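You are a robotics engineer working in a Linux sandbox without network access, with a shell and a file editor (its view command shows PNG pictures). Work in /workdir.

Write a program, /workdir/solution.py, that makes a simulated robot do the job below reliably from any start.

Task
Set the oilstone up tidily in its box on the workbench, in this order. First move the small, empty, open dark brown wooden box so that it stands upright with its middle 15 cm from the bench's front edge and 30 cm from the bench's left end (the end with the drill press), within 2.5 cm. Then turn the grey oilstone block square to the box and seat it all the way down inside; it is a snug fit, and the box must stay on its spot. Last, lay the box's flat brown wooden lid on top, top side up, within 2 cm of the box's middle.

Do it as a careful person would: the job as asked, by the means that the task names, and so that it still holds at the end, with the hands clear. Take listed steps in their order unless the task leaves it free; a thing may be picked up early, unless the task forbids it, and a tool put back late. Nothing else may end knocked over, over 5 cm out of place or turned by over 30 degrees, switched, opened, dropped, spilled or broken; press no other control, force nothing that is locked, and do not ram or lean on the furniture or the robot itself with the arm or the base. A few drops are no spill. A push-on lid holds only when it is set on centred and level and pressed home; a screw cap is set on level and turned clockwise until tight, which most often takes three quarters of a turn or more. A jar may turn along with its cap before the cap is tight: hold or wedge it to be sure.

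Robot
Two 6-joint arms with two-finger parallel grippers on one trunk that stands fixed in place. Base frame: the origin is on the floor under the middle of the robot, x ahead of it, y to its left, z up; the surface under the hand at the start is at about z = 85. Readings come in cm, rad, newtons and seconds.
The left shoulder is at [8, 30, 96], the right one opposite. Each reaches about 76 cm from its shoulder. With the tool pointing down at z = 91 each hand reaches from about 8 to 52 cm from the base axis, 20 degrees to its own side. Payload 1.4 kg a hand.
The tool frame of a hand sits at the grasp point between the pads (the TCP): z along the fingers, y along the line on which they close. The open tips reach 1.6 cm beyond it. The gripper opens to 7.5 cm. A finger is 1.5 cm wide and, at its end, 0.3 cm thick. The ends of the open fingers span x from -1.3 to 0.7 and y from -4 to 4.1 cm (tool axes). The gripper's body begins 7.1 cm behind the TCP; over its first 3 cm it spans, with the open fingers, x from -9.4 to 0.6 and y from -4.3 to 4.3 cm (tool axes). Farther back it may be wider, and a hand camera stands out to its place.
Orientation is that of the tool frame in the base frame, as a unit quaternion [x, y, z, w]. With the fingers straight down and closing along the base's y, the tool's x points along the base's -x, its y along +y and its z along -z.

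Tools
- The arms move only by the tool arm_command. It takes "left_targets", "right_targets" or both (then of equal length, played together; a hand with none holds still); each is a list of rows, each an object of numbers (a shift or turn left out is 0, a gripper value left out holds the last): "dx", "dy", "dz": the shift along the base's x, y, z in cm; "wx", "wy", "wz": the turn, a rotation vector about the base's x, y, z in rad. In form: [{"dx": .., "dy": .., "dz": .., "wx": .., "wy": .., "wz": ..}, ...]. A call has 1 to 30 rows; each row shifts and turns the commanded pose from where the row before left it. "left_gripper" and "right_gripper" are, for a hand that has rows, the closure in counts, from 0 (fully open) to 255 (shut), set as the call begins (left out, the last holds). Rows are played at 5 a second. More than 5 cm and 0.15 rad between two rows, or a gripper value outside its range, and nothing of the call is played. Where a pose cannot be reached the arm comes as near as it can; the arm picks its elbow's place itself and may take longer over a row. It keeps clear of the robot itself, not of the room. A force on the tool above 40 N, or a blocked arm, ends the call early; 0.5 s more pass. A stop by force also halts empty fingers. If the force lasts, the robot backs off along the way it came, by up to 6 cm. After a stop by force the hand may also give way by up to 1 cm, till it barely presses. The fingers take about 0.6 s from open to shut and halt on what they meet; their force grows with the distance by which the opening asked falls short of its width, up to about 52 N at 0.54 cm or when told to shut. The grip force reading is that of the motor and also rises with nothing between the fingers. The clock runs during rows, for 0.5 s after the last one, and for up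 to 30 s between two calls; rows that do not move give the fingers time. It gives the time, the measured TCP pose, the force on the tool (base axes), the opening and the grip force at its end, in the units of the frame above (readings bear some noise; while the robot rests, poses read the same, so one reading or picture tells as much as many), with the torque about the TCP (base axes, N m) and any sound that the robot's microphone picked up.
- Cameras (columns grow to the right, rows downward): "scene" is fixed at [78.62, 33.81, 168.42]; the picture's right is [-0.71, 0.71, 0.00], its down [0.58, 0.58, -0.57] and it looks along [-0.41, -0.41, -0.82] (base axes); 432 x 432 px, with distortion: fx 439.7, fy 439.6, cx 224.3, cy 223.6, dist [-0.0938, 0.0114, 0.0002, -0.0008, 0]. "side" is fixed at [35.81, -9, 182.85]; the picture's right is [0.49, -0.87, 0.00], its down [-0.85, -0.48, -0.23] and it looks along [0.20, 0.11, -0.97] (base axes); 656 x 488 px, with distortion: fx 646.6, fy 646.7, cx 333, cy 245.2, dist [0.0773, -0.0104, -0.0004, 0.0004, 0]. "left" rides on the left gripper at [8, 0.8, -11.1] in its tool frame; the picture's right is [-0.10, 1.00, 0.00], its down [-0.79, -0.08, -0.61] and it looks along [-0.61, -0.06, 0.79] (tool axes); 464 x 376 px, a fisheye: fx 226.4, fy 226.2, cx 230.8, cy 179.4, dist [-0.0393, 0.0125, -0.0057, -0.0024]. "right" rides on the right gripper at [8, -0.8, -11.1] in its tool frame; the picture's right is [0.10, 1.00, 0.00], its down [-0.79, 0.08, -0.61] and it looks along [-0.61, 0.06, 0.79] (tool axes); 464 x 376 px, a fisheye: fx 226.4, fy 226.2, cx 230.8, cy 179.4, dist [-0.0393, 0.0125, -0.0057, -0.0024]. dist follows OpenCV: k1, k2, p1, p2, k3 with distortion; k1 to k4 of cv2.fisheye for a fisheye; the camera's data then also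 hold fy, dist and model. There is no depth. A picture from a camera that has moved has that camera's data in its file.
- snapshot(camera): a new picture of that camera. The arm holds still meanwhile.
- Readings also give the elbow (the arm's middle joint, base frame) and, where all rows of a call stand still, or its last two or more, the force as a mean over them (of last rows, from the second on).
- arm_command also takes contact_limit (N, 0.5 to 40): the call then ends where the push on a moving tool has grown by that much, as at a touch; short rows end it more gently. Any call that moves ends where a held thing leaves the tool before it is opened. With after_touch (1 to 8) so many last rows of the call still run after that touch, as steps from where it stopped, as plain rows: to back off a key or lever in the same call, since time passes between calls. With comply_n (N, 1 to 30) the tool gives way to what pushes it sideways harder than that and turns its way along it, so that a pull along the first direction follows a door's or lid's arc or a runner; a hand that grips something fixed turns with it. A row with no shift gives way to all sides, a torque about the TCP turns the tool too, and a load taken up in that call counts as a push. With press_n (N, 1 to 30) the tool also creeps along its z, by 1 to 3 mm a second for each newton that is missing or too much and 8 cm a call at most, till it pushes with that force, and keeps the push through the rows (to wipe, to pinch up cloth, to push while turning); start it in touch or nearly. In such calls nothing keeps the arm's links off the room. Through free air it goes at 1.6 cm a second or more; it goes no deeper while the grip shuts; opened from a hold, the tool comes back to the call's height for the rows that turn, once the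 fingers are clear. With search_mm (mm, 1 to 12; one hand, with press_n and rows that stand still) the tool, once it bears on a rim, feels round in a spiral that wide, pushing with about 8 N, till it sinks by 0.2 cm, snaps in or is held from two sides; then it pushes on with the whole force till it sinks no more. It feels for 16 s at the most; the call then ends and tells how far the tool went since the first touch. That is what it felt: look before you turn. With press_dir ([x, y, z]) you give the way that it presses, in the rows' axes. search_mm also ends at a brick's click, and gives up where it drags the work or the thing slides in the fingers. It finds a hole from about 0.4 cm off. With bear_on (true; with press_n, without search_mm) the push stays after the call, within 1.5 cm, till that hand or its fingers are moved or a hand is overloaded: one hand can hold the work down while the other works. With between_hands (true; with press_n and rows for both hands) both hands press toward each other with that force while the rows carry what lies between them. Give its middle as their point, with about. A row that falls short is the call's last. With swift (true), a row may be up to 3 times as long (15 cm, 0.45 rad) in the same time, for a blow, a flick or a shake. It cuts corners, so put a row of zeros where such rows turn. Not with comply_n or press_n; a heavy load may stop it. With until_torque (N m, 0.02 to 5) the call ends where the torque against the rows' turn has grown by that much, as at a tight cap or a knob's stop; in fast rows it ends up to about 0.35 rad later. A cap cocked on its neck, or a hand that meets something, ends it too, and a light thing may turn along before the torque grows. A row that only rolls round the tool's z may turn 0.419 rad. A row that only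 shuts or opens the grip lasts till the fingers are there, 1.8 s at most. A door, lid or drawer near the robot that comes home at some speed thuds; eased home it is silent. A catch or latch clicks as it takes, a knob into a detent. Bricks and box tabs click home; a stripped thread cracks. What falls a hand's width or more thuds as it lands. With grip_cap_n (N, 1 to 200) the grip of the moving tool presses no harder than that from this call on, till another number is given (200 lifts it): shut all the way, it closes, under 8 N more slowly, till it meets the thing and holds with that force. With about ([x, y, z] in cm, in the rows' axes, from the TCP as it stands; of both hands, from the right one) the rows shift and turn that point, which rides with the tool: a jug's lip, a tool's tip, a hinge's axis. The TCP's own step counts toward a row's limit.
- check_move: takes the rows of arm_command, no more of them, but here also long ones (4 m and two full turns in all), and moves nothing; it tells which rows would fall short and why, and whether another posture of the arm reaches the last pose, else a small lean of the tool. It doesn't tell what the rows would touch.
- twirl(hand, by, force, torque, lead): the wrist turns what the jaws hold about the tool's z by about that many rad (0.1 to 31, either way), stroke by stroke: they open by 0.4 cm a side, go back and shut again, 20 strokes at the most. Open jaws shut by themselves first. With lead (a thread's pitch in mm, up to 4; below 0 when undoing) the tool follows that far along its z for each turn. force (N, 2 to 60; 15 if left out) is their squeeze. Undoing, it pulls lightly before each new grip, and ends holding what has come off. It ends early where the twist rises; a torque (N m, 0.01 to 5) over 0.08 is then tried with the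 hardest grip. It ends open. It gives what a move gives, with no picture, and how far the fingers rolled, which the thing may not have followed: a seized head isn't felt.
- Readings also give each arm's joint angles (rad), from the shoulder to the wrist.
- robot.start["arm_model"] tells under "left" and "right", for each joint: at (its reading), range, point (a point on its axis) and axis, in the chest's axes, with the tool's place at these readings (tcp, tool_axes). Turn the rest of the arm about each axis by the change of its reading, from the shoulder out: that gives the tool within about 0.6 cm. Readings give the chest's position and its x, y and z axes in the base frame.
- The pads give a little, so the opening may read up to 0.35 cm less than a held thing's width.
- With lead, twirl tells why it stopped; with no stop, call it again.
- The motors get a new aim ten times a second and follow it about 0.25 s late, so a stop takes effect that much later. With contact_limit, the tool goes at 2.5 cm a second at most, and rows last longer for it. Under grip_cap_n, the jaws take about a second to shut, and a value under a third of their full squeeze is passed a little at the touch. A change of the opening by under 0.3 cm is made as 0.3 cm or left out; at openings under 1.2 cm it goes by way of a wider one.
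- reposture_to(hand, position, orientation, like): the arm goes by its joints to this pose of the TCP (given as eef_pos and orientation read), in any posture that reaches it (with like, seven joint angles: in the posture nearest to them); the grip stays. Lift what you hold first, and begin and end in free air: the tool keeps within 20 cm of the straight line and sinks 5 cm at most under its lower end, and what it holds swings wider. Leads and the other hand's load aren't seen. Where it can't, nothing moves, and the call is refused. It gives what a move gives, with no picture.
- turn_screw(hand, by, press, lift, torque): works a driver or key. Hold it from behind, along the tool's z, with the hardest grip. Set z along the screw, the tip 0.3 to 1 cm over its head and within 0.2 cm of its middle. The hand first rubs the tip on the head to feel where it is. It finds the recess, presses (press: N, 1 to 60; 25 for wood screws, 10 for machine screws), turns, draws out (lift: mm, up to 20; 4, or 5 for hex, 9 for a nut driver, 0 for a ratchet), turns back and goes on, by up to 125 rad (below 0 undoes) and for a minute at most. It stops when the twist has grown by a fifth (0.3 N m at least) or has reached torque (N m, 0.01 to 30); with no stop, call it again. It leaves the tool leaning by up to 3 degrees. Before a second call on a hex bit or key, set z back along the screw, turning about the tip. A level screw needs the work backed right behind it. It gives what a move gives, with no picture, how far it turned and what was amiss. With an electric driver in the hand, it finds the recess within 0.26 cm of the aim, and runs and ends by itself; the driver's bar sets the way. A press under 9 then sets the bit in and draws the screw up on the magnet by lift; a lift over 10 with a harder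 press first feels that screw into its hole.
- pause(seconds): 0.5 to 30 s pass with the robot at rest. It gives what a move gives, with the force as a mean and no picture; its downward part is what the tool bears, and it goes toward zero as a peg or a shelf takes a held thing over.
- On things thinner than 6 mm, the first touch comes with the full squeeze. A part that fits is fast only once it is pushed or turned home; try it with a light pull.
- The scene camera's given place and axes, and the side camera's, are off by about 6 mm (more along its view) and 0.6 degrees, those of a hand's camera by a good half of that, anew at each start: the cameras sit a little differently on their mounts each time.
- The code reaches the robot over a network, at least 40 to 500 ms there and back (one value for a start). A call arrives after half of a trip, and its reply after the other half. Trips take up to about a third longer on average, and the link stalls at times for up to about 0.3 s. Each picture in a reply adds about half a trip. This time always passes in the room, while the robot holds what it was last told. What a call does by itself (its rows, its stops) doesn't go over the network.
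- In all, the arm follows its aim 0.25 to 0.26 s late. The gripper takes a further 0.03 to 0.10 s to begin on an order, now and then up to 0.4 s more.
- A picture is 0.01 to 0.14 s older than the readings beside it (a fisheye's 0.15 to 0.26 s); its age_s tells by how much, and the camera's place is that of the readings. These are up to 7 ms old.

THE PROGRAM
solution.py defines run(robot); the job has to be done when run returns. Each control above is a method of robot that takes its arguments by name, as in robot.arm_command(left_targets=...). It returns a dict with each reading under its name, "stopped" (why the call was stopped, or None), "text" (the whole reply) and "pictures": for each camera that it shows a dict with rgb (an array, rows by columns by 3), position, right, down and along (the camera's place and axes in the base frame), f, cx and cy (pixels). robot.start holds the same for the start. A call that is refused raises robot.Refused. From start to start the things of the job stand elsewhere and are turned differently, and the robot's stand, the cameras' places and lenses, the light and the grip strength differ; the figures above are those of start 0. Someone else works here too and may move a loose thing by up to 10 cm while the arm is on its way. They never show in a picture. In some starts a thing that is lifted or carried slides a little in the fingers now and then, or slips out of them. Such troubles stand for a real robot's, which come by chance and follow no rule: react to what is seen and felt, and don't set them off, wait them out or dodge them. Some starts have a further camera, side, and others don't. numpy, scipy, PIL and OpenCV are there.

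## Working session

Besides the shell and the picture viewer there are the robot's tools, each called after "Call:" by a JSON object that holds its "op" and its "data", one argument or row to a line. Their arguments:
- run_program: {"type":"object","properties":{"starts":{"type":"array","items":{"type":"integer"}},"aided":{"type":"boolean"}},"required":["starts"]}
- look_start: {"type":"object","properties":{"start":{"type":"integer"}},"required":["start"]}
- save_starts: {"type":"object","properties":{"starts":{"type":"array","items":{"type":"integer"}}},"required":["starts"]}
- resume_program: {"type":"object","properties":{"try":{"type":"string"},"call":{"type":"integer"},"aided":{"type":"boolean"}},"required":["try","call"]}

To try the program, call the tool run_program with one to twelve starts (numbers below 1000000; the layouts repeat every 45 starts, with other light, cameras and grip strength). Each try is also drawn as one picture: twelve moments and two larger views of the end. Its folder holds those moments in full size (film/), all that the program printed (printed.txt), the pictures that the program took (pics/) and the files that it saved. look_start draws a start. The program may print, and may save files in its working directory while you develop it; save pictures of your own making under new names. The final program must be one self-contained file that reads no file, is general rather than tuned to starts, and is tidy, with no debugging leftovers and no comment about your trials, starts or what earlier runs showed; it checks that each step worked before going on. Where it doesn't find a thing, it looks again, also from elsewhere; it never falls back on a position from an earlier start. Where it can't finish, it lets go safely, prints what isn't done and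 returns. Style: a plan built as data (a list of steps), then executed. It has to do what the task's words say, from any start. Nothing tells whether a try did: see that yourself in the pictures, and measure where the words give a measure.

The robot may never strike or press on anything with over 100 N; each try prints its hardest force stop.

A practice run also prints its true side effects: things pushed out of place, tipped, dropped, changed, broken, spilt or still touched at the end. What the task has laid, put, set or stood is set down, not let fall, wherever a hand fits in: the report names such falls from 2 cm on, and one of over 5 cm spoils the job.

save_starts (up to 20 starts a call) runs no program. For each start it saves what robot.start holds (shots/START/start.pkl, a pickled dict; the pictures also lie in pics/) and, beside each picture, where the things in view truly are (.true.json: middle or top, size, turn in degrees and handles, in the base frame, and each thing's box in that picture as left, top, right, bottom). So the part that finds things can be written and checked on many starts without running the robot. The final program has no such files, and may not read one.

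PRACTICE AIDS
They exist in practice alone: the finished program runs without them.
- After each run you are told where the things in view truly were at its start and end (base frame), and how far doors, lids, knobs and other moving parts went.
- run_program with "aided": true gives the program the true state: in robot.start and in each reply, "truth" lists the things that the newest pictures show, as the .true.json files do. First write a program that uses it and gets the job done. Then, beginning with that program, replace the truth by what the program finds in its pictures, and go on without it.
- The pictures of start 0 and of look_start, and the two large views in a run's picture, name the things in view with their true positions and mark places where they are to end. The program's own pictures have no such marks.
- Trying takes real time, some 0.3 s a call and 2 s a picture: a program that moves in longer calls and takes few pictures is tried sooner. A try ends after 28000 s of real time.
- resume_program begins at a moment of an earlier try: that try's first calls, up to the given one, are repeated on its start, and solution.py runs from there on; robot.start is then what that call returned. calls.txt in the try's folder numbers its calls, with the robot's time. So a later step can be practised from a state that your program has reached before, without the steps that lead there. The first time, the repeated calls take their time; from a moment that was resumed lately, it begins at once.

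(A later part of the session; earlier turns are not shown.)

Call:
{"op": "run_program", "data": {
  "starts": [4,24,13,8],
  "aided": true
}}

```text
start 4: the program ran to its end; ended at 342 s after 194 calls; force stops 0; side effects: none; picture: runs/010_start4/film.png
truly, at the start (base frame, cm): oilstone box middle [62.0, 0.9, 86.3], turned -60.0 degrees; workbench left end top [58.0, 16.0, 85.0], turned -90.0 degrees; oilstone middle [59.3, 33.8, 86.3], turned -107.0 degrees; oilstone box top [62.0, 0.9, 85.5], turned -60.0 degrees; oilstone box lid middle [64.5, -11.6, 85.5], turned -104.0 degrees; lid blank middle [73.0, -31.0, 85.5], turned -90.0 degrees; needle file middle [71.7, -41.5, 85.1], turned -86.0 degrees; raw lid casting middle [73.0, -21.5, 85.7], turned -90.0 degrees; lid blank middle [74.5, -26.5, 85.5], turned -90.0 degrees; raw lid casting middle [74.5, -17.5, 85.7], turned -90.0 degrees; safety goggles middle [80.0, 25.0, 88.7], turned -75.0 degrees; silicone lid mould middle [78.0, -40.0, 86.6], turned -90.0 degrees; mixing cup middle [76.0, -12.5, 87.4], turned -90.0 degrees; stirring stick middle [80.0, -21.5, 85.1], turned -82.0 degrees; kitchen scale tare button middle [74.5, -2.5, 86.9], slid to -0.0 (shut 0.0, open 0.2)
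truly, at the end (base frame, cm): oilstone box middle [57.3, 13.8, 86.3], turned -67.0 degrees; workbench left end top [58.0, 16.0, 85.0], turned -90.0 degrees; oilstone middle [57.3, 13.8, 86.8], turned 112.0 degrees; oilstone box top [57.3, 13.8, 85.5], turned -67.0 degrees; oilstone box lid middle [64.8, -12.2, 85.5], turned -95.0 degrees; raw lid casting middle [74.5, -17.5, 85.7], turned -90.0 degrees; mixing cup middle [76.0, -12.5, 87.4], turned -90.0 degrees; raw lid casting middle [73.0, -21.5, 85.7], turned -90.0 degrees; kitchen scale tare button middle [74.5, -2.5, 86.9], slid to -0.0 (shut 0.0, open 0.2); lid blank middle [74.5, -26.5, 85.5], turned -90.0 degrees; stirring stick middle [80.0, -21.5, 85.1], turned -82.0 degrees; lid blank middle [73.0, -31.0, 85.5], turned -90.0 degrees; kitchen scale middle [81.5, 2.0, 85.9], turned -90.0 degrees; mixing cup middle [87.5, -15.0, 87.4], turned -90.0 degrees; part-b resin bottle middle [88.0, -23.5, 90.6], turned -80.0 degrees; part-b bottle cap middle [88.0, -23.5, 95.8], turned -80.0 degrees
truly, parts that move: kitchen scale tare button slides from 0 (shut) to 2 (open) mm: -0 at the start, -0 to -0 on the way, -0 at the end; drill chuck turns from 0 (shut) to 360 (open) degrees: 0 at the start, 0 to 0 on the way, 0 at the end; drill quill slides from 0 (shut) to 34 (open) mm: -0 at the start, -0 to -0 on the way, -0 at the end; drill feed lever turns from 0 (shut) to 80 (open) degrees: -0 at the start, -0 to -0 on the way, -0 at the end; disc sander switch turns from -24 (shut) to 24 (open) degrees: -24 at the start, -24 to -24 on the way, -24 at the end; drill press switch turns from -24 (shut) to 24 (open) degrees: -24 at the start, -24 to -24 on the way, -24 at the end
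Setback: the stone is not where it was
Setback: the filled is not where it was
Setback: the right hand does not get where it should
Setback: the right hand does not get where it should
Setback: the right hand does not get where it should
Setback: the right hand does not get where it should
Setback: the right hand does not get where it should
Setback: the right hand does not get where it should
Setback: the right hand does not get where it should
Setback: the right hand does not get where it should
Setback: the right hand does not get where it should
Setback: the right hand does not get where it should
Setback: the right arm was stopped: stopped in row 5 (right hand): the arm was blocked; the commanded pose is now the measured one
Not done: lay the lid on top
calls 195

start 24: the program ran to its end; ended at 526 s after 313 calls; force stops 1, the hardest at 40 N; side effects: none; picture: runs/010_start24/film.png
truly, at the start (base frame, cm): oilstone box middle [61.5, -14.4, 86.3], turned -136.0 degrees; workbench left end top [58.0, 11.0, 85.0], turned -90.0 degrees; oilstone middle [64.9, 25.7, 86.3], turned -153.0 degrees; oilstone box top [61.5, -14.4, 85.5], turned -136.0 degrees; oilstone box lid middle [65.9, -34.3, 85.5], turned 30.0 degrees; raw lid casting middle [73.0, -26.5, 85.7], turned -90.0 degrees; lid blank middle [73.0, -36.0, 85.5], turned -90.0 degrees; lid blank middle [74.5, -31.5, 85.5], turned -90.0 degrees; raw lid casting middle [74.5, -22.5, 85.7], turned -90.0 degrees; needle file middle [71.7, -46.5, 85.1], turned -86.0 degrees; mixing cup middle [76.0, -17.5, 87.4], turned -90.0 degrees; safety goggles middle [80.0, 20.0, 88.7], turned -75.0 degrees; stirring stick middle [80.0, -26.5, 85.1], turned -82.0 degrees; silicone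 lid mould middle [78.0, -45.0, 86.6], turned -90.0 degrees; kitchen scale tare button middle [74.5, -7.5, 86.9], slid to -0.0 (shut 0.0, open 0.2)
truly, at the end (base frame, cm): oilstone box middle [60.4, 2.0, 86.3], turned -131.0 degrees; workbench left end top [58.0, 11.0, 85.0], turned -90.0 degrees; oilstone middle [60.5, 2.0, 86.8], turned -131.0 degrees; oilstone box top [60.4, 2.0, 85.5], turned -131.0 degrees; oilstone box lid middle [60.9, 1.9, 88.7], turned 49.0 degrees
truly, parts that move: kitchen scale tare button slides from 0 (shut) to 2 (open) mm: -0 at the start, -0 to -0 on the way, -0 at the end; drill press switch turns from -24 (shut) to 24 (open) degrees: -24 at the start, -24 to -24 on the way, -24 at the end; drill chuck turns from 0 (shut) to 360 (open) degrees: 0 at the start, 0 to 0 on the way, 0 at the end; drill quill slides from 0 (shut) to 34 (open) mm: -0 at the start, -0 to -0 on the way, -0 at the end; disc sander switch turns from -24 (shut) to 24 (open) degrees: -24 at the start, -24 to -24 on the way, -24 at the end; drill feed lever turns from 0 (shut) to 80 (open) degrees: -0 at the start, -0 to -0 on the way, -0 at the end
Setback: the stone is not where it was
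Setback: the stone is not where it was
Setback: the fingers have missed the stone
Setback: the stone is not where it was
Setback: the fingers have missed the stone
Setback: the right hand does not get where it should
Setback: the right arm was stopped: stopped in row 3 (right hand): the force on the tool passed its limit at 40 N (the readings are from after the stop); the commanded pose is now the measured one
The oilstone is set up in its box.
calls 314

start 13: the program ran to its end; ended at 231 s after 144 calls; force stops 0; side effects: none; picture: runs/010_start13/film.png
truly, at the start (base frame, cm): oilstone box middle [61.1, -5.8, 86.3], turned -21.0 degrees; workbench left end top [58.0, 16.0, 85.0], turned -90.0 degrees; oilstone middle [52.4, 30.0, 86.3], turned 125.0 degrees; oilstone box top [61.1, -5.8, 85.5], turned -21.0 degrees; oilstone box lid middle [62.4, -16.2, 85.5], turned 177.0 degrees; lid blank middle [73.0, -31.0, 85.5], turned -90.0 degrees; needle file middle [71.7, -41.5, 85.1], turned -86.0 degrees; raw lid casting middle [73.0, -21.5, 85.7], turned -90.0 degrees; lid blank middle [74.5, -26.5, 85.5], turned -90.0 degrees; raw lid casting middle [74.5, -17.5, 85.7], turned -90.0 degrees; safety goggles middle [80.0, 25.0, 88.7], turned -75.0 degrees; silicone lid mould middle [78.0, -40.0, 86.6], turned -90.0 degrees; mixing cup middle [76.0, -12.5, 87.4], turned -90.0 degrees; stirring stick middle [80.0, -21.5, 85.1], turned -82.0 degrees; kitchen scale tare button middle [74.5, -2.5, 86.9], slid to -0.0 (shut 0.0, open 0.2)
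truly, at the end (base frame, cm): oilstone box middle [59.9, 7.9, 86.3], turned -20.0 degrees; workbench left end top [58.0, 16.0, 85.0], turned -90.0 degrees; oilstone middle [59.9, 8.0, 86.8], turned 160.0 degrees; oilstone box top [59.9, 7.9, 85.5], turned -20.0 degrees; oilstone box lid middle [60.4, 7.9, 88.5], turned 160.0 degrees
truly, parts that move: kitchen scale tare button slides from 0 (shut) to 2 (open) mm: -0 at the start, -0 to -0 on the way, -0 at the end; drill press switch turns from -24 (shut) to 24 (open) degrees: -24 at the start, -24 to -24 on the way, -24 at the end; disc sander switch turns from -24 (shut) to 24 (open) degrees: -24 at the start, -24 to -24 on the way, -24 at the end; drill chuck turns from 0 (shut) to 360 (open) degrees: 0 at the start, 0 to 0 on the way, 0 at the end; drill feed lever turns from 0 (shut) to 80 (open) degrees: -0 at the start, -0 to -0 on the way, -0 at the end; drill quill slides from 0 (shut) to 34 (open) mm: -0 at the start, -0 to -0 on the way, -0 at the end
Setback: the stone is not where it was
The oilstone is set up in its box.
calls 145

start 8: the program ran to its end; ended at 231 s after 145 calls; force stops 0; side effects: none; picture: runs/010_start8/film.png
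truly, at the start (base frame, cm): oilstone box middle [64.8, -10.9, 86.3], turned 31.0 degrees; workbench left end top [58.0, 11.0, 85.0], turned -90.0 degrees; oilstone middle [50.6, 22.0, 86.3], turned -141.0 degrees; oilstone box top [64.8, -10.9, 85.5], turned 31.0 degrees; oilstone box lid middle [57.9, -31.2, 85.5], turned -161.0 degrees; raw lid casting middle [73.0, -26.5, 85.7], turned -90.0 degrees; lid blank middle [73.0, -36.0, 85.5], turned -90.0 degrees; lid blank middle [74.5, -31.5, 85.5], turned -90.0 degrees; raw lid casting middle [74.5, -22.5, 85.7], turned -90.0 degrees; needle file middle [71.7, -46.5, 85.1], turned -86.0 degrees; mixing cup middle [76.0, -17.5, 87.4], turned -90.0 degrees; safety goggles middle [80.0, 20.0, 88.7], turned -75.0 degrees; stirring stick middle [80.0, -26.5, 85.1], turned -82.0 degrees; silicone lid mould middle [78.0, -45.0, 86.6], turned -90.0 degrees; kitchen scale tare button middle [74.5, -7.5, 86.9], slid to -0.0 (shut 0.0, open 0.2)
truly, at the end (base frame, cm): oilstone box middle [60.4, 3.3, 86.3], turned 51.0 degrees; workbench left end top [58.0, 11.0, 85.0], turned -90.0 degrees; oilstone middle [60.4, 3.2, 86.8], turned -129.0 degrees; oilstone box top [60.4, 3.3, 85.5], turned 51.0 degrees; oilstone box lid middle [60.6, 3.4, 88.5], turned -129.0 degrees
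truly, parts that move: kitchen scale tare button slides from 0 (shut) to 2 (open) mm: -0 at the start, -0 to -0 on the way, -0 at the end; drill press switch turns from -24 (shut) to 24 (open) degrees: -24 at the start, -24 to -24 on the way, -24 at the end; drill chuck turns from 0 (shut) to 360 (open) degrees: 0 at the start, 0 to 0 on the way, 0 at the end; drill feed lever turns from 0 (shut) to 80 (open) degrees: -0 at the start, -0 to -0 on the way, -0 at the end; drill quill slides from 0 (shut) to 34 (open) mm: -0 at the start, -0 to -0 on the way, -0 at the end; disc sander switch turns from -24 (shut) to 24 (open) degrees: -24 at the start, -24 to -24 on the way, -24 at the end
Setback: the stone has left the fingers
Setback: the lid is not where it was
The oilstone is set up in its box.
calls 146
```

```bash
cd /workdir && ls && ls runs | tail -20 && wc -l src/* && cat nt.sh && cat build.sh
```

```text
build.sh
dbg.py
dev
ev.py
kin.py
mock.py
nt.sh
pics
runs
shots
solution.py
src
start0
t1.py
t10.py
t11.py
t12.py
t13.py
t14.py
t15.py
t2.py
t3.py
t4.py
t5.py
t6.py
t7.py
t8.py
t9.py
util.py
v
009_start10
009_start13
009_start24
009_start28
009_start4
009_start8
010_start13
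010_start24
010_start4
010_start8
mock_beside
mock_blind
mock_boxmoved
mock_filledmoved
mock_lidlean
mock_lidoff
mock_noside
mock_perch
mock_perch2
mock_plain
   99 src/a_head.py
   73 src/b_view.py
  218 src/c_fit.py
  103 src/d_map.py
  267 src/e_arm.py
   99 src/f_plan.py
  127 src/g_bench.py
  285 src/h_job.py
 1271 total
#!/bin/bash
# nt.sh run from to : compact notes
awk -v a=${2:-0} -v b=${3:-9999} '{n=substr($1,2)+0; if(n>=a&&n<=b) print}' runs/$1/notes.txt | sed -E 's/ F \[[^]]*\]//; s/ t [0-9.]+$//; s/  +/ /g; s/\[ /[/g; s/ \]/]/g; s/, /,/g' | cut -c1-170
#!/bin/bash
# build.sh final | dev [log.pkl call]
cd /workdir
cat src/[a-h]_*.py > solution.py
if [ "$1" = dev ]; then
  cat dev/z_dev.py dev/fault.py >> solution.py
  if [ -n "$2" ]; then echo "RESUME = ('$2', $3)" >> solution.py; else echo "RESUME = None" >> solution.py; fi
fi
python3 -c "import solution" && wc -l solution.py
```

```bash
cd /workdir && cat src/a_head.py src/b_view.py src/c_fit.py
```

```text
"""Set the oilstone up in its box: the box onto its spot, the stone into the box, the lid on top.

The fixed cameras give a rough map of the bench. Near a part, its wire model is fitted to the picture
of the hand's camera, which gives the part's place and also how far the hand truly leans and sags.
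Lengths are in cm and angles in rad, in the robot's base frame.
"""
from collections import namedtuple
from contextlib import suppress
from itertools import product

import cv2
import numpy as np
from scipy import ndimage
from scipy.spatial.transform import Rotation

DEG = np.pi / 180
BENCH_Z = 85.0
FROM_FRONT, FROM_LEFT = 15.0, 30.0
SIZE = {"box": (6.0, 6.4, 2.7), "stone": (4.8, 5.2, 2.6), "lid": (6.1, 6.5, 1.1),
        "filled": (6.0, 6.4, 3.1), "closed": (6.1, 6.5, 3.8)}
WALL = 0.5
OPENING = 7.5
FINGER_BACK = ((0.2, 1.21), (0.43, 0.11), (0.58, -0.99), (1.0, -2.19), (1.58, -3.49), (2.09, -4.79))
FINGER_FAR_EDGE = ((-1.39, 0.61), (-2.22, -0.59), (-3.01, -1.89), (-3.88, -3.19))
HANDS = ("left", "right")
UP = np.array([0.0, 0.0, 1.0])


class Setback(Exception):
    """A step went wrong in a way that a fresh look and another attempt may put right."""


# ---------------------------------------------------------------- poses

def rotation(vector):
    return Rotation.from_rotvec(vector).as_matrix()


def rotvec(matrix):
    return Rotation.from_matrix(matrix).as_rotvec()


def wrap(angle, period=2 * np.pi):
    return (angle + period / 2) % period - period / 2


class Pose:
    """A rigid placement. A part's frame lies in the middle of its underside, x along its short side."""

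    def __init__(self, p=(0, 0, 0), R=None):
        self.p = np.array(p, float)
        self.R = np.eye(3) if R is None else np.array(R, float)

    @staticmethod
    def flat(x, y, yaw, z=BENCH_Z):
        return Pose((x, y, z), rotation(yaw * UP))

    def __matmul__(self, other):
        return Pose(self.p + self.R @ other.p, self.R @ other.R)

    def inverse(self):
        return Pose(-self.R.T @ self.p, self.R.T)

    def apply(self, points):
        return np.asarray(points) @ self.R.T + self.p

    def moved(self, shift, turn=(0, 0, 0)):
        return Pose(self.p + shift, rotation(turn) @ self.R)

    def raised(self, height):
        return self.moved(height * UP)

    def spun(self, angle):
        return Pose(self.p, self.R @ rotation(angle * UP))

    def way_to(self, other):
        """The motion that leads to another pose: a shift, then a turn."""
        return np.r_[other.p - self.p, rotvec(other.R @ self.R.T)]

    def toward(self, other, share):
        return self.moved(*np.split(share * self.way_to(other), 2))

    @property
    def xy(self):
        return self.p[:2]

    @property
    def yaw(self):
        return np.arctan2(self.R[1, 0] - self.R[0, 1], self.R[0, 0] + self.R[1, 1])

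    @property
    def lean(self):
        return np.arccos(np.clip(self.R[2, 2], -1, 1))


def distance(a, b):
    return float(np.linalg.norm(np.asarray(a) - b))


# ---------------------------------------------------------------- pictures

class View:
    """A picture with its camera's lens and pose."""

    def __init__(self, picture):
        axes = np.column_stack([picture["right"], picture["down"], picture["along"]])
        self.pose = Pose(picture["position"], Rotation.from_matrix(axes).as_matrix())
        self.focal = np.array([picture["f"], picture.get("fy", picture["f"])])
        self.centre = np.array([picture["cx"], picture["cy"]])
        self.dist = np.array(picture.get("dist", np.zeros(5)), float)
        self.fisheye = picture.get("model") == "fisheye"
        self.rgb = np.asarray(picture["rgb"], np.float32)
        self.covers = []
        self._gradients, self._edge_maps = {}, {}

    def project(self, points):
        """Pixels of points, and whether they lie within the picture."""
        x, y, z = np.moveaxis((np.asarray(points) - self.pose.p) @ self.pose.R, -1, 0)
        k = self.dist
        if self.fisheye:
            r = np.hypot(x, y) + 1e-9
            angle = np.arctan2(r, z)
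            a2 = np.minimum(angle, 1.2) ** 2
            scale = angle * (1 + a2 * (k[0] + a2 * (k[1] + a2 * (k[2] + a2 * k[3])))) / r
            u, v, ahead = x * scale, y * scale, angle < 1.04
        else:
            x, y = x / np.maximum(z, 1e-3), y / np.maximum(z, 1e-3)
            r2 = np.minimum(x * x + y * y, 1.5)
            scale = 1 + r2 * (k[0] + r2 * (k[1] + r2 * k[4]))
            u = x * scale + 2 * k[2] * x * y + k[3] * (r2 + 2 * x * x)
            v = y * scale + 2 * k[3] * x * y + k[2] * (r2 + 2 * y * y)
            ahead = r2 < 1.5
        pixels = np.stack([u, v], -1) * self.focal + self.centre
        limit = np.array(self.rgb.shape[1::-1]) - 3
        return pixels, ahead & ((pixels > 2) & (pixels < limit)).all(-1)

    def colours(self, points):
        pixels, inside = self.project(points)
        return sample(self.rgb, pixels), inside

    def gradients(self, blur):
        """The slopes of brightness and of two hues across and down the picture, relative to the local brightness."""
        if blur not in self._gradients:
            mix = np.array([[0.3, 0.59, 0.11], [1.1, -0.2, -0.9], [0.9, -1.4, 0.5]], np.float32)
            image = self.rgb @ mix.T
            level = cv2.GaussianBlur(image[..., 0], (0, 0), 6)[..., None] + 20
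            image = cv2.GaussianBlur(image, (0, 0), blur)
            self._gradients[blur] = [np.gradient(image, axis=a) / level for a in (1, 0)]
        return self._gradients[blur]

    def edge_maps(self, blur):
        """For eight directions, how clearly each pixel lies on an edge that faces that way."""
        if blur not in self._edge_maps:
            across, down = self.gradients(blur)
            maps = [saturated(0.7 * np.linalg.norm(across * np.cos(a) + down * np.sin(a), axis=-1))
                    for a in np.arange(8) * np.pi / 8]
            self._edge_maps[blur] = [np.float32(maps[k] - 0.5 * maps[k - 4]) for k in range(8)]
        return self._edge_maps[blur]


def saturated(strength):
    return strength ** 2 / (strength ** 2 + 0.03 ** 2)


def sample(image, pixels):
    """An image's values at any array of sub-pixel places."""
    flat = np.asarray(pixels, np.float32).reshape(-1, 2)
    padded = np.pad(flat, ((0, -len(flat) % 256), (0, 0))).reshape(-1, 256, 2)
    values = cv2.remap(image, padded, None, cv2.INTER_LINEAR, borderMode=cv2.BORDER_REPLICATE)
    return values.reshape(-1, image.shape[2])[:len(flat)].reshape(*np.shape(pixels)[:-1], -1)


# ---------------------------------------------------------------- fitting wire models

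Solid = namedtuple("Solid", "normals offsets")
Trace = namedtuple("Trace", "index pixels normals expected")
Fit = namedtuple("Fit", "pose score seen spread")


def block(low, high):
    return Solid(np.vstack([np.eye(3), -np.eye(3)]), np.r_[high, -np.asarray(low)])


def hidden(points, eye, covers):
    """Which points lie, for the eye, behind any of the covers, which are pairs of a pose and a convex solid."""
    result = np.zeros(points.shape[:-1], bool)
    for pose, solid in covers:
        normals = solid.normals @ pose.R.T
        room = solid.offsets - (points - pose.p) @ normals.T
        rate = (eye - points) @ normals.T
        cut = room / np.where(np.abs(rate) < 1e-9, 1e-9, rate)
        enter = np.where(rate < -1e-9, cut, 0).max(-1)
        leave = np.where(rate < -1e-9, 1, cut).min(-1)
        result |= np.maximum(enter, 0) < np.minimum(leave, 1)
    return result


class Wire:
    """A thing's edges in short pieces.

    An edge is given by its two ends, the normals of its two faces and its sort: an "outer" one can stand out
    against the bench, a "hollow" one is where two faces meet in a groove.
    """

    def __init__(self, edges, solids):
        self.solids = solids
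        points, faces, sorts = [], [], []
        for start, end, first, second, sort in edges:
            count = max(1, round(distance(start, end) / 1.3))
            steps = np.linspace(0.06, 0.94, 5 * count).reshape(count, 5, 1)
            points += list(start + steps * (np.asarray(end) - start))
            faces += [(first, second)] * count
            sorts += [sort] * count
        self.points, self.faces, self.sorts = np.array(points), np.array(faces, float), np.array(sorts)

    def trace(self, view, pose, with_covers=True):
        """The pieces in sight: their pixels, their normals in the picture and the change of colour due across them."""
        points, faces = pose.apply(self.points), self.faces @ pose.R.T
        middles, eye = points[:, 2], view.pose.p
        rays = (eye - middles) / np.linalg.norm(eye - middles, axis=1, keepdims=True)
        facing = np.einsum("nfi,ni->nf", faces, rays)
        pixels, inside = view.project(points)
        covers = [(pose, solid) for solid in self.solids]
        lifted = points[:, ::2] + 0.02 * faces.sum(1)[:, None]
        shown = inside.all(1) & ~hidden(lifted, eye, covers).any(1) & (facing > 0).any(1)
        if with_covers:
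            shown &= ~hidden(lifted, eye, view.covers).any(1)
        along = pixels[:, -1] - pixels[:, 0]
        length = np.linalg.norm(along, axis=1, keepdims=True) + 1e-9
        normals = along[:, ::-1] * (1, -1) / length
        outward = np.sign(((view.project(middles + 0.05 * faces.sum(1))[0] - pixels[:, 2]) * normals).sum(1))
        inward = np.where(self.sorts == "hollow", 0.05, -0.05)[:, None] * faces[:, 1]
        first_side = np.sign(((view.project(middles + inward)[0] - pixels[:, 2]) * normals).sum(1))
        crease = (facing > 0).all(1)
        expected = np.where(crease[:, None], np.outer(first_side * (faces[:, 0, 2] > 0.8), (1, 0, 0)),
                            np.outer(outward * (self.sorts == "outer"), (1, 1, 0)))
        index = np.flatnonzero(shown & (length[:, 0] > 1.5))
        return Trace(index, pixels[index], normals[index], expected[index])


def part_shape(kind, base=0.0):
    """The edges and solids of a part whose underside lies at height base."""
    bevel = 0.0 if kind == "stone" else 0.03
    a, b = SIZE[kind][0] / 2 - bevel, SIZE[kind][1] / 2 - bevel
    foot, top, wall = base + bevel, base + SIZE[kind][2] - bevel, WALL - 2 * bevel

    def ring(inset, z, face, sort):
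        sign = 1 if sort == "outer" else -1
        for side in (1, -1):
            x, y = side * (a - inset), side * (b - inset)
            yield (x, -y, z), (x, y, z), face, (sign * side, 0, 0), sort
            yield (-x, y, z), (x, y, z), face, (0, sign * side, 0), sort

    edges = [*ring(0, top, UP, "outer"), *ring(0, foot, -UP, "outer")]
    edges += [((i * a, j * b, foot), (i * a, j * b, top), (i, 0, 0), (0, j, 0), "outer")
              for i, j in product((1, -1), repeat=2)]
    if kind != "box":
        return edges, [block((-a, -b, foot), (a, b, top))]
    edges += [*ring(wall, top, UP, "inner"), *ring(wall, WALL, UP, "hollow")]
    return edges, [block((-a, -b, foot), (a, b, WALL)),
                   block((-a, -b, foot), (wall - a, b, top)), block((a - wall, -b, foot), (a, b, top)),
                   block((-a, -b, foot), (a, wall - b, top)), block((-a, b - wall, foot), (a, b, top))]


def filled_box_shape():
    """The box with the stone seated in it."""
    (box_edges, box_solids), (stone_edges, stone_solids) = part_shape("box"), part_shape("stone", WALL)
    edges = [edge for edge in box_edges if edge[4] == "outer"]
    edges += [(*edge[:4], "inner") for edge in stone_edges[:4]]
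    return edges, box_solids + stone_solids


def box_walls_shape():
    """The outside of the box's walls, which looks the same whatever lies in or on the box."""
    edges, solids = part_shape("box")
    rim = [(start, end, wall, wall, "rim") for start, end, _, wall, _ in edges[:4]]
    return rim + edges[4:12], solids


def open_fingers_wire(opening):
    """The outlines of the two fingers as a hand's camera sees them, in the tool frame."""
    edges = []
    for side in (1, -1):
        face = side * opening / 2
        back = [(0.7, face + side * thick, z) for thick, z in FINGER_BACK]
        far = [(x, face, z) for x, z in FINGER_FAR_EDGE]
        edges += [(a, b, (1, 0, 0), (0, side, 0), "outer") for a, b in zip(back, back[1:])]
        edges += [(a, b, (0, -side, 0), (-0.8, 0, 0.6), "outer") for a, b in zip(far, far[1:])]
        edges.append(((0.7, face - side * 0.05, 1.31), (0.7, face + side * 0.15, 1.31), (1, 0, 0), UP, "outer"))
    return Wire(edges, [])


def gripper_solids(opening):
    """Generous hulls of the two fingers and of the gripper's body, in the tool frame."""
    fingers = [Solid(np.array([(0, -side, 0), (1, 0, 0), (0, 0, 1), (0, 0, -1), (-1, 0, 0.65), (0, side, 0.32)]),
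                     np.array([0.05 - opening / 2, 0.85, 1.75, 8.0, 2.0, opening / 2 + 0.75])) for side in (1, -1)]
    return fingers + [block((-9.4, -6, -20), (0.6, 6, -6.3))]


WIRES = {kind: Wire(*part_shape(kind)) for kind in ("box", "stone", "lid", "closed")}
WIRES.update(filled=Wire(*filled_box_shape()), walls=Wire(*box_walls_shape()))


def covers_of(kind, pose, margin=0.0):
    return [(pose, Solid(solid.normals, solid.offsets + margin)) for solid in WIRES[kind].solids]


def spread_of(place, height, lean, yaw):
    """The covariance of a pose: of its shift, then of its turn."""
    return np.diag(np.square([place, place, height, lean, lean, yaw]))


def swing_about(pose, pivot, angle):
    """The covariance that a pose gets from an unknown turn about a point."""
    lever = np.vstack([np.cross(np.eye(3), pose.p - pivot).T, np.eye(3)])
    return angle ** 2 * lever @ lever.T


def edge_profiles(view, trace, offsets, blur):
    """For each piece, how much of an edge there is at these distances across it."""
    at = trace.pixels[:, None] + offsets[:, None, None] * trace.normals[:, None, None]
    slope = sum(sample(part, at).mean(2) * trace.normals[:, None, axis, None]
                for axis, part in enumerate(view.gradients(blur)))
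    wrong_way = (slope * trace.expected[:, None]).sum(-1) < 0
    return np.linalg.norm(slope, axis=-1) * np.where(wrong_way, 0.4, 1.0)


def refine(view, wire, prior, spread, start=None, shift=None, widths=(3.0, 2.0, 1.3, 0.9, 0.7, 0.7)):
    """Pull a wire onto the picture's edges. With shift, it is first carried that many pixels across the picture."""
    pose, stiffness = start or prior, np.linalg.inv(spread)
    information, score = stiffness, 0.0
    for width in ([None] if shift is not None else []) + list(widths):
        trace = wire.trace(view, pose)
        if len(trace.index) < 5:
            return Fit(pose, 0.0, 0, spread)
        local = wire.points[trace.index, 2]
        if width is None:
            peaks, worth = (trace.normals @ shift)[:, None], np.ones((len(local), 1))
        else:
            offsets = np.arange(-2.5 * width - 1, 2.5 * width + 1.01, 0.5)
            profile = edge_profiles(view, trace, offsets, 1.2 if width > 1.5 else 0.7)
            before, here, after = profile[:, :-2], profile[:, 1:-1], profile[:, 2:]
            peaks = offsets[1:-1] + 0.25 * (before - after) / np.minimum(before - 2 * here + after, -1e-9)
            worth = np.where((here >= before) & (here > after), saturated(here), 0)
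            peaks = np.where(worth > 0, peaks, 0)
        for _ in range(3):
            points = pose.apply(local)
            pixels = view.project(points)[0]
            rate = np.stack([((view.project(points + step)[0] - pixels) * trace.normals).sum(1)
                             for step in 0.01 * np.eye(3)], 1) / 0.01
            jacobian = np.hstack([rate, np.cross(points - pose.p, rate)])
            misses = peaks - ((pixels - trace.pixels[:, 2]) * trace.normals).sum(1)[:, None]
            match = worth if width is None else worth * np.exp(-0.5 * (misses / width) ** 2)
            weight = match * match / (match.sum(1, keepdims=True) + 0.02) / (0.5 * (width or 1.0)) ** 2
            strayed = prior.way_to(pose)
            information = stiffness + jacobian.T @ (weight.sum(1)[:, None] * jacobian)
            step = np.linalg.solve(information, jacobian.T @ (weight * misses).sum(1) - stiffness @ strayed)
            pose = pose.moved(step[:3], step[3:])
            score = match.max(1).sum() / (len(local) + 2)
    return Fit(pose, float(score), len(local), np.linalg.inv(information))


def search(view, wire, guesses, reach, keep=4):
    """Slide each guess, a pose with its covariance, over the picture by up to reach cm, and refine the best ones."""
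    middle = guesses[0][0].p
    scale = view.focal[0] / distance(middle, view.pose.p)
    stride = 2 if scale > 8 else 1
    span = stride * int(np.ceil(reach * scale / stride))
    contrast = [np.pad(layer, span + 1) for layer in view.edge_maps(1.2 if stride == 1 else 1.6)]
    found = []
    for pose, spread in guesses:
        trace = wire.trace(view, pose, with_covers=False)
        total = np.zeros((2 * span // stride + 1,) * 2, np.float32)
        bins = np.round(np.arctan2(trace.normals[:, 1], trace.normals[:, 0]) * 8 / np.pi).astype(int) % 8
        for k, piece in zip(bins, np.round(trace.pixels[:, 1::2]).astype(int) + 1):
            for u, v in piece:
                total += contrast[k][v:v + 2 * span + 1:stride, u:u + 2 * span + 1:stride]
        row, column = np.unravel_index(total.argmax(), total.shape)
        found.append((total.max() / (len(bins) + 2), pose, spread, np.array([column, row]) * stride - span))
    found.sort(key=lambda item: -item[0])
    fits = [refine(view, wire, pose, spread, shift=shift, widths=(2.0, 1.3, 0.9, 0.7, 0.7)[2 - stride:])
            for _, pose, spread, shift in found[:keep]]
    return max(fits, key=lambda fit: fit.score)


def best_way_round(view, wire, fit, spread):
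    """A part is nearly square: try it a quarter turn round as well."""
    return max(fit, refine(view, wire, fit.pose.spun(np.pi / 2), spread), key=lambda way: way.score)
```

```bash
cd /workdir && cat src/d_map.py src/e_arm.py
```

```text
# ---------------------------------------------------------------- the bench from afar

CELL = 0.25
GRID_X, GRID_Y = np.arange(20, 85, CELL), np.arange(-60, 62, CELL)


def tints(rgb):
    """Brightness, warmth (red over blue) and redness (red over green), as logarithms."""
    r, g, b = np.moveaxis(np.log(rgb + 4), -1, 0)
    return np.stack([g, r - b, r - g], -1)


class Overhead:
    """A view laid flat on the bench's plane."""

    def __init__(self, view):
        self.view = view
        x, y = np.meshgrid(GRID_X, GRID_Y, indexing="ij")
        points = np.stack([x, y, np.full_like(x, BENCH_Z)], -1)
        rgb, self.inside = view.colours(points)
        self.inside &= ~hidden(points, view.pose.p, view.covers)
        self.tints = tints(cv2.GaussianBlur(rgb, (0, 0), 0.8))
        lit = self.tints[self.inside & (self.tints[..., 0] > np.log(30))]
        self.wood = np.median(lit[lit[:, 1] >= np.percentile(lit[:, 1], 70)], 0) if len(lit) else np.zeros(3)
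        self.paleness = np.clip((self.wood[1] - self.tints[..., 1]) / 0.35, -0.3, 1.2)

    def edge(self, origin, outward, length):
        """How far from origin, going outward, the bench's top ends; looked for over that length to either side.

        Gives the distance and how clear the edge is, or None.
        """
        steps, sideways = np.arange(0, 50, CELL), np.arange(-length, length, 2 * CELL)
        xy = origin + steps[:, None, None] * outward + sideways[:, None] * outward[::-1] * (1, -1)
        cells = ((xy - (GRID_X[0], GRID_Y[0])) / CELL)[..., ::-1]
        layers = np.dstack([self.tints[..., 0] + 1.5 * self.tints[..., 1], self.paleness, self.inside])
        level, pale, inside = np.moveaxis(sample(np.float32(layers), cells), -1, 0)
        wooden, inside = pale < 0.6, inside > 0.99
        seen = inside[:-6] & inside[6:]
        drop = np.where(seen & wooden[:-6], level[1:-5] - level[5:-1], 0)
        count = np.maximum(seen.sum(1), 1)
        support, clearness = (drop > 0.15).sum(1) / count, np.clip(drop, 0, 0.8).sum(1) / count
        wood_beyond = np.array([(wooden & inside)[k + 20:k + 50].sum() / (inside[k + 20:k + 50].sum() + 30)
                                for k in range(len(drop))])
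        good = (support > 0.55) & (count >= 8) & (wood_beyond < 0.5)
        peaks = np.flatnonzero(good & (clearness == ndimage.maximum_filter1d(clearness, 5)))
        if not len(peaks):
            return None
        near = slice(max(peaks[0] - 2, 0), peaks[0] + 3)
        return np.average(steps[3:-3][near], weights=clearness[near] ** 2), clearness[peaks[0]]

    def front_edge(self):
        """A point on the bench's front edge and the direction into the bench, or None."""
        origin, found = np.array([65.0, 0.0]), []
        for angle in np.arange(-10, 10.1, 0.5) * DEG:
            inward = np.array([np.cos(angle), np.sin(angle)])
            edge = self.edge(origin, -inward, 25)
            if edge:
                found.append((edge[1], origin - edge[0] * inward, inward))
        best = max((clearness for clearness, _, _ in found), default=None)
        clear = [line for clearness, *line in found if clearness > 0.95 * best]
        return np.mean(clear, 0) if clear else None

    def corner(self, point, inward):
        """Where the front edge, given by a point and the direction into the bench, meets the left end, or None."""
        leftward = inward[::-1] * (-1, 1)
        edge = self.edge(point + 12 * inward + 10 * leftward, leftward, 11)
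        return None if edge is None else point + (10 + edge[0]) * leftward

    def blobs(self, count):
        """The places where a patch of about a part's size stands out from the wood around it."""
        darkness = np.clip((self.wood[0] - self.tints[..., 0]) / 0.7, 0, 1)
        odd = np.where(self.inside, np.maximum(self.paleness, 0.6 * self.paleness + 0.6 * darkness), 0.5)
        inner, near, wide = (cv2.blur(odd, (n, n)) for n in (15, 35, 51))
        stands_out = inner - (wide * 51 ** 2 - near * 35 ** 2) / (51 ** 2 - 35 ** 2)
        peaks = np.argwhere((stands_out == ndimage.maximum_filter(stands_out, 13)) & (stands_out > 0.2) & self.inside)
        peaks = sorted(peaks, key=lambda cell: -stands_out[tuple(cell)])
        return [(GRID_X[i], GRID_Y[j]) for i, j in peaks[:count]]

    def top_tints(self, kind, pose):
        """The tints in the middle of a part's top, compared with the bench's."""
        patch = [(x, y, SIZE[kind][2]) for x, y in product(np.linspace(-1.6, 1.6, 5), repeat=2)]
        return np.median(tints(self.view.colours(pose.apply(patch))[0]), 0) - self.wood

    def has_colour_of(self, kind, pose):
        bright, warmth, redness = self.top_tints(kind, pose)
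        if kind in ("stone", "filled"):
            return -1.0 < bright < 0.4 and warmth < -0.25 and redness < -0.11
        return -1.6 < bright < (0.0 if kind == "box" else 0.4) and warmth < -0.15 and -0.2 < redness < 0.08

    def candidates(self, kinds, spread):
        """All fits of these kinds of part to the blobs, as pairs of kind and fit."""
        fits, eye = [], self.view.pose.p
        for (x, y), kind in product(self.blobs(12), kinds):
            xy = np.array([x, y]) + (eye[:2] - (x, y)) * SIZE[kind][2] / 2 / (eye[2] - BENCH_Z)
            if self.has_colour_of(kind, Pose.flat(*xy, 0)):
                guesses = [(Pose.flat(*xy, yaw), spread) for yaw in np.arange(0, 180, 7.5) * DEG]
                fit = search(self.view, WIRES[kind], guesses, 2.2, keep=2)
                fit = best_way_round(self.view, WIRES[kind], fit, spread)
                if fit.score > 0.45 and self.has_colour_of(kind, fit.pose):
                    fits.append((kind, fit))
        return fits


# ---------------------------------------------------------------- the arms

Held = namedtuple("Held", "kind pose score")
TINY = 0.01 * DEG
STILL = np.zeros(6)
JOINT_PLAY = np.array([0.003, 0.013, 0.005, 0.005, 0.005, 0.004])


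def tool_axes(heading, tilt):
    """The orientation of a hand whose fingers lean from straight down toward the heading."""
    return rotation(heading * UP) @ rotation((0, np.pi - tilt, 0))


def forward_of(tool):
    """The level direction in which a hand faces, away from its camera."""
    ahead = np.cross(tool.R[:, 1], UP)
    return ahead / np.linalg.norm(ahead)


def short_of(tool, back, up):
    return tool.moved(up * UP - back * forward_of(tool))


def size_of(motion, lever):
    """The length of a motion's shift, or of its turn at that lever if this is more."""
    return max(np.linalg.norm(motion[:3]), lever * np.linalg.norm(motion[3:]))


def in_steps(motion, count):
    count = int(np.clip(np.ceil(count), 1, 27))
    return [motion / count] * count


class Arm:
    """One arm, and what its camera has taught about how far the hand truly is from where it is read."""

    def __init__(self, robot, hand):
        self.robot, self.hand = robot, hand
        self.offset, self.slant, self.doubt = np.zeros(3), np.eye(3), 2.0
        self.held, self.sag, self.mishaps = None, np.zeros(6), []
        self._measure_links(robot.start["arm_model"][hand], robot.start["chest position"])
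        self._read(robot.start)
        self.aim = self.reading
        self.parking = Pose((21.0, 1.1 * self.base[1], BENCH_Z + 15), tool_axes(0, 0))
        view = View(robot.start["pictures"][hand])
        self.mount = self.given_mount = self.reading.inverse() @ view.pose
        self.mount_score = 0.5
        self._find_mount(view)

    @property
    def pose(self):
        return Pose(self.reading.p + self.offset, self.slant @ self.reading.R)

    @property
    def load(self):
        """The pose of the part in the fingers."""
        return self.pose @ self.held.pose

    # reach

    def _measure_links(self, model, chest):
        self.base, shoulder, _, elbow, knuckle, pivot, roll = np.array(model["point"]) + chest
        tool = Pose(np.add(model["tcp"], chest), np.transpose(model["tool_axes"]))
        wrist = roll + tool.R[:, 2] * ((pivot - roll) @ tool.R[:, 2])
        self.wrist, self.wrist_link = tool.inverse().apply(wrist), distance(wrist, knuckle)
        self.shoulder = np.array([distance(shoulder[:2], self.base[:2]), shoulder[2]])
        self.length = distance(shoulder, elbow) + distance(elbow, knuckle)
        self.turning = np.any(model["axis"], axis=1)
        self.hinges = np.add(model["point"], chest)[self.turning], np.array(model["axis"])[self.turning]
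        self.zeros = np.array(model["at"])[self.turning]

    def _jacobian(self):
        link, columns = Pose(), []
        for point, axis, angle in zip(*self.hinges, self.joints - self.zeros):
            columns.append(np.r_[np.cross(link.R @ axis, self.reading.p - link.apply(point)), link.R @ axis])
            turn = rotation(axis * angle)
            link = link @ Pose(point - turn @ point, turn)
        return np.transpose(columns)

    def slack(self, tool):
        """How much farther the arm could stretch with its hand at this pose."""
        wrist = tool.apply(self.wrist)
        radius = distance(wrist[:2], self.base[:2])
        along = np.array([tool.R[:2, 2] @ (wrist - self.base)[:2] / radius, tool.R[2, 2]])
        knuckle = (radius, wrist[2]) - self.wrist_link * along / np.linalg.norm(along)
        return self.length - distance(knuckle, self.shoulder)

    def twist(self, tool):
        """The angle between the way the hand faces and the way from the shoulder to it."""
        outward = (tool.p - self.base)[:2]
        return np.arccos(np.clip(forward_of(tool)[:2] @ outward / np.linalg.norm(outward), -1, 1))

    # moving

    def _read(self, reply):
        axes = Rotation.from_quat(reply[self.hand + "_orientation"]).as_matrix()
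        self.reading = Pose(reply[self.hand + "_eef_pos"], axes)
        self.joints = np.array(reply[self.hand + "_joint angles"])[self.turning]
        self.opening = reply[self.hand + "_opening"]

    def _command(self, motions, **options):
        rows = [dict(zip(("dx", "dy", "dz", "wx", "wy", "wz"), map(float, motion))) for motion in motions]
        reply = self.robot.arm_command(**{self.hand + "_targets": rows}, **options)
        self._read(reply)
        for motion in motions:
            self.aim = self.reading if reply["stopped"] else self.aim.moved(motion[:3], motion[3:])
        if self.held and self.opening < min(SIZE[self.held.kind][:2]) - 0.8:
            kind, self.held = self.held.kind, None
            raise Setback(f"the {kind} has left the fingers")
        if reply["stopped"]:
            raise Setback(f"the {self.hand} arm was stopped: {reply['stopped']}")

    def _lag(self):
        """How far each joint is behind its aim, beyond its steady sag."""
        return np.linalg.pinv(self._jacobian()) @ self.reading.way_to(self.aim) - self.sag

    def _strain(self):
        """How far the aim lies beyond something that holds the hand back."""
        lag = self._lag()
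        return np.linalg.norm(self._jacobian()[:3] @ (lag - np.clip(lag, -JOINT_PLAY, JOINT_PLAY)))

    def nudge(self, motion, stride=1.0):
        """Shift and turn the arm's aim, by about stride cm a row.

        Friction holds a joint until its aim leads by the joint's play. The first two rows take that play up.
        """
        jacobian, before = self._jacobian(), self.joints
        rates = np.linalg.pinv(jacobian) @ motion
        way = np.sign(rates) * (np.abs(rates) > 0.002)
        take_up = jacobian @ (way * np.clip(JOINT_PLAY - way * self._lag(), 0, 0.04))
        self.doubt = min(self.doubt + 0.05 * size_of(motion, 20), 2.0)
        self._command(in_steps(take_up, 2) + in_steps(motion, size_of(motion, 20) / stride) + [STILL])
        went = self.joints - before
        self.sag += 0.5 * np.clip(self._lag() - np.sign(went) * JOINT_PLAY, -0.01, 0.01) * (np.abs(went) > 0.003)

    def relax(self):
        """Bring the aim back to where the hand is, so that it presses on nothing."""
        motion = self.aim.way_to(self.reading) + self._jacobian() @ self.sag
        self._command(in_steps(motion, size_of(motion, 20) / 0.5) + [STILL])

    def go(self, target, stride=1.0, within=None):
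        """Move straight to a pose. With within, correct what is missed until the hand is about that near."""
        goal = Pose(target.p - self.offset, self.slant.T @ target.R)
        self.nudge(self.reading.way_to(goal), stride)
        if within is None:
            return
        for patience in (1.0, 1.4, 1.8):
            if size_of(self.reading.way_to(goal), 8) < patience * within or self._strain() > 3:
                break
            self.nudge(self.reading.way_to(goal), stride)
        if size_of(self.reading.way_to(goal), 8) > 1.8 * within + 1:
            self.mishaps.append(target)
            self.relax()
            raise Setback(f"the {self.hand} hand does not get where it should")

    def rise(self, height):
        """Go up, and a little toward the shoulder, until the hand is at least that high over the bench."""
        missing = BENCH_Z + height - self.pose.p[2]
        if missing > 0:
            homeward = (self.base - self.pose.p) * (1, 1, 0)
            self.go(self.pose.moved((missing + 1) * (UP + 0.4 * homeward / np.linalg.norm(homeward))), 2.0, within=1.5)

    def park(self):
        if distance(self.reading.p, self.parking.p) > 5:
            self.rise(10)
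            self.offset, self.slant = np.zeros(3), np.eye(3)
            self.go(self.parking, stride=2.8, within=3.0)

    def lower(self, gap):
        """Go down in short steps onto what is about gap below, until the hand no longer follows."""
        start, sag, push = self.pose, self.sag.copy(), 0.0
        while start.p[2] - self.pose.p[2] < gap + 2.2:
            before = self.pose.p
            self.nudge(np.r_[0.5 * (start.xy - before[:2]), -0.4, 0, 0, 0], stride=0.3)
            sunk, self.sag = before[2] - self.pose.p[2], sag.copy()
            push = push + 0.4 - sunk if sunk < 0.2 else 0.0
            if push > np.clip(gap - (start.p[2] - self.pose.p[2]), 0.3, 1.5):
                return
        raise Setback("nothing is felt under the hand")

    def open(self):
        self.held = None
        self._command([STILL] * 4, **{self.hand + "_gripper": 0})

    def shut(self):
        self._command([STILL] * 4, **{self.hand + "_gripper": 255})

    def hold(self, kind, part):
        """Take note of the part that the fingers have shut on, and so have centred and squared between them."""
        inside = self.pose.inverse() @ part
        axis = np.argmax(np.abs(inside.R[1]))
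        squared = rotation(np.cross(inside.R[:, axis], (0, np.sign(inside.R[1, axis]), 0))) @ inside.R
        self.held = Held(kind, Pose(inside.p * (1, 0, 1), squared), None)

    def bring(self, pose, **options):
        """Move the held part to a pose."""
        self.go(pose @ self.held.pose.inverse(), **options)

    # seeing

    def _find_mount(self, view):
        """The open fingers show where the camera truly sits on the hand."""
        tool = view.pose @ self.given_mount.inverse()
        spread = spread_of(0.4, 0.4, TINY, TINY) + swing_about(tool, view.pose.p, 0.35 * DEG)
        ray = (view.pose.p - tool.p) / distance(view.pose.p, tool.p)
        guesses = [(tool.moved(step * ray), spread) for step in np.linspace(-1.2, 1.2, 9)]
        fit = search(view, open_fingers_wire(self.opening), guesses, 1.0)
        if fit.score > self.mount_score:
            self.mount, self.mount_score = fit.pose.inverse() @ view.pose, fit.score

    def _follow_load(self, view):
        """Check how the held part lies in the fingers: it can slide along the pads and swing between them."""
        wire, load, axes = WIRES[self.held.kind], self.load, np.kron(np.eye(2), self.pose.R)

        def spread(slide, swing):
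            return axes @ np.diag(np.square([slide, 0.1, slide, 0.7 * DEG, swing, 0.7 * DEG])) @ axes.T

        if self.held.score is None:
            fit = search(view, wire, [(load, spread(0.15, 1 * DEG))], 0.4)
        else:
            fit = refine(view, wire, load, spread(0.03, 0.2 * DEG), widths=(0.9, 0.7))
            if fit.score > 0.7 * self.held.score:
                return
        if fit.score < 0.7 * (self.held.score or 0.6):
            guesses = [(load.moved(step * view.pose.R[:, 2], swing * self.pose.R[:, 1]), spread(0.4, 4 * DEG))
                       for step, swing in product((0, -0.6, 0.6), (0, -7 * DEG, 7 * DEG))]
            slid = search(view, wire, guesses, 1.2)
            fit = slid if slid.score > fit.score + 0.12 else fit
        if fit.score > 0.4:
            self.held = Held(self.held.kind, self.pose.inverse() @ fit.pose, fit.score)

    def _place(self, view):
        view.pose = self.pose @ self.mount
        view.covers = [(self.pose, solid) for solid in gripper_solids(self.opening)]

    def look(self):
        """A picture from the hand's camera, placed where that is believed to be."""
        view = View(self.robot.snapshot(camera=self.hand)["pictures"][self.hand])
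        self.reading = view.pose @ self.given_mount.inverse()
        if self.opening > OPENING - 0.2 and self.mount_score < 0.75:
            self._find_mount(view)
        self._place(view)
        if self.held:
            self._follow_load(view)
            view.covers += covers_of(self.held.kind, self.load, 0.1)
        return view

    def sight(self, view, kind, believed):
        """Find a part near where it is believed to be, and correct the hand's pose by it.

        Gives the part's pose, with the turn that it is seen to have, or None.
        """
        tcp, doubt = self.pose.p, self.doubt
        ray = (believed.p - view.pose.p) / distance(believed.p, view.pose.p)
        spread = spread_of(doubt, 0.75 * doubt, TINY, 4 * DEG * doubt) + swing_about(believed, tcp, 2 * DEG * doubt)
        steps = np.linspace(-doubt, doubt, 1 + 2 * int(np.ceil(1.5 * doubt)))
        guesses = [(believed.moved(1.5 * far * ray, 4 * DEG * turn * UP), spread) for far, turn in product(steps, steps)]
        fit = search(view, WIRES[kind], guesses, 2.25 * doubt)
        if fit.score < 0.45:
            return None
        upright = rotation(np.cross(fit.pose.R[:, 2], believed.R[:, 2]))
        self.slant, self.doubt = upright @ self.slant, 0.3
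        self.offset += believed.p - tcp - upright @ (fit.pose.p - tcp)
        self._place(view)
        return believed.spun(Pose(R=believed.R.T @ upright @ fit.pose.R).yaw)
```

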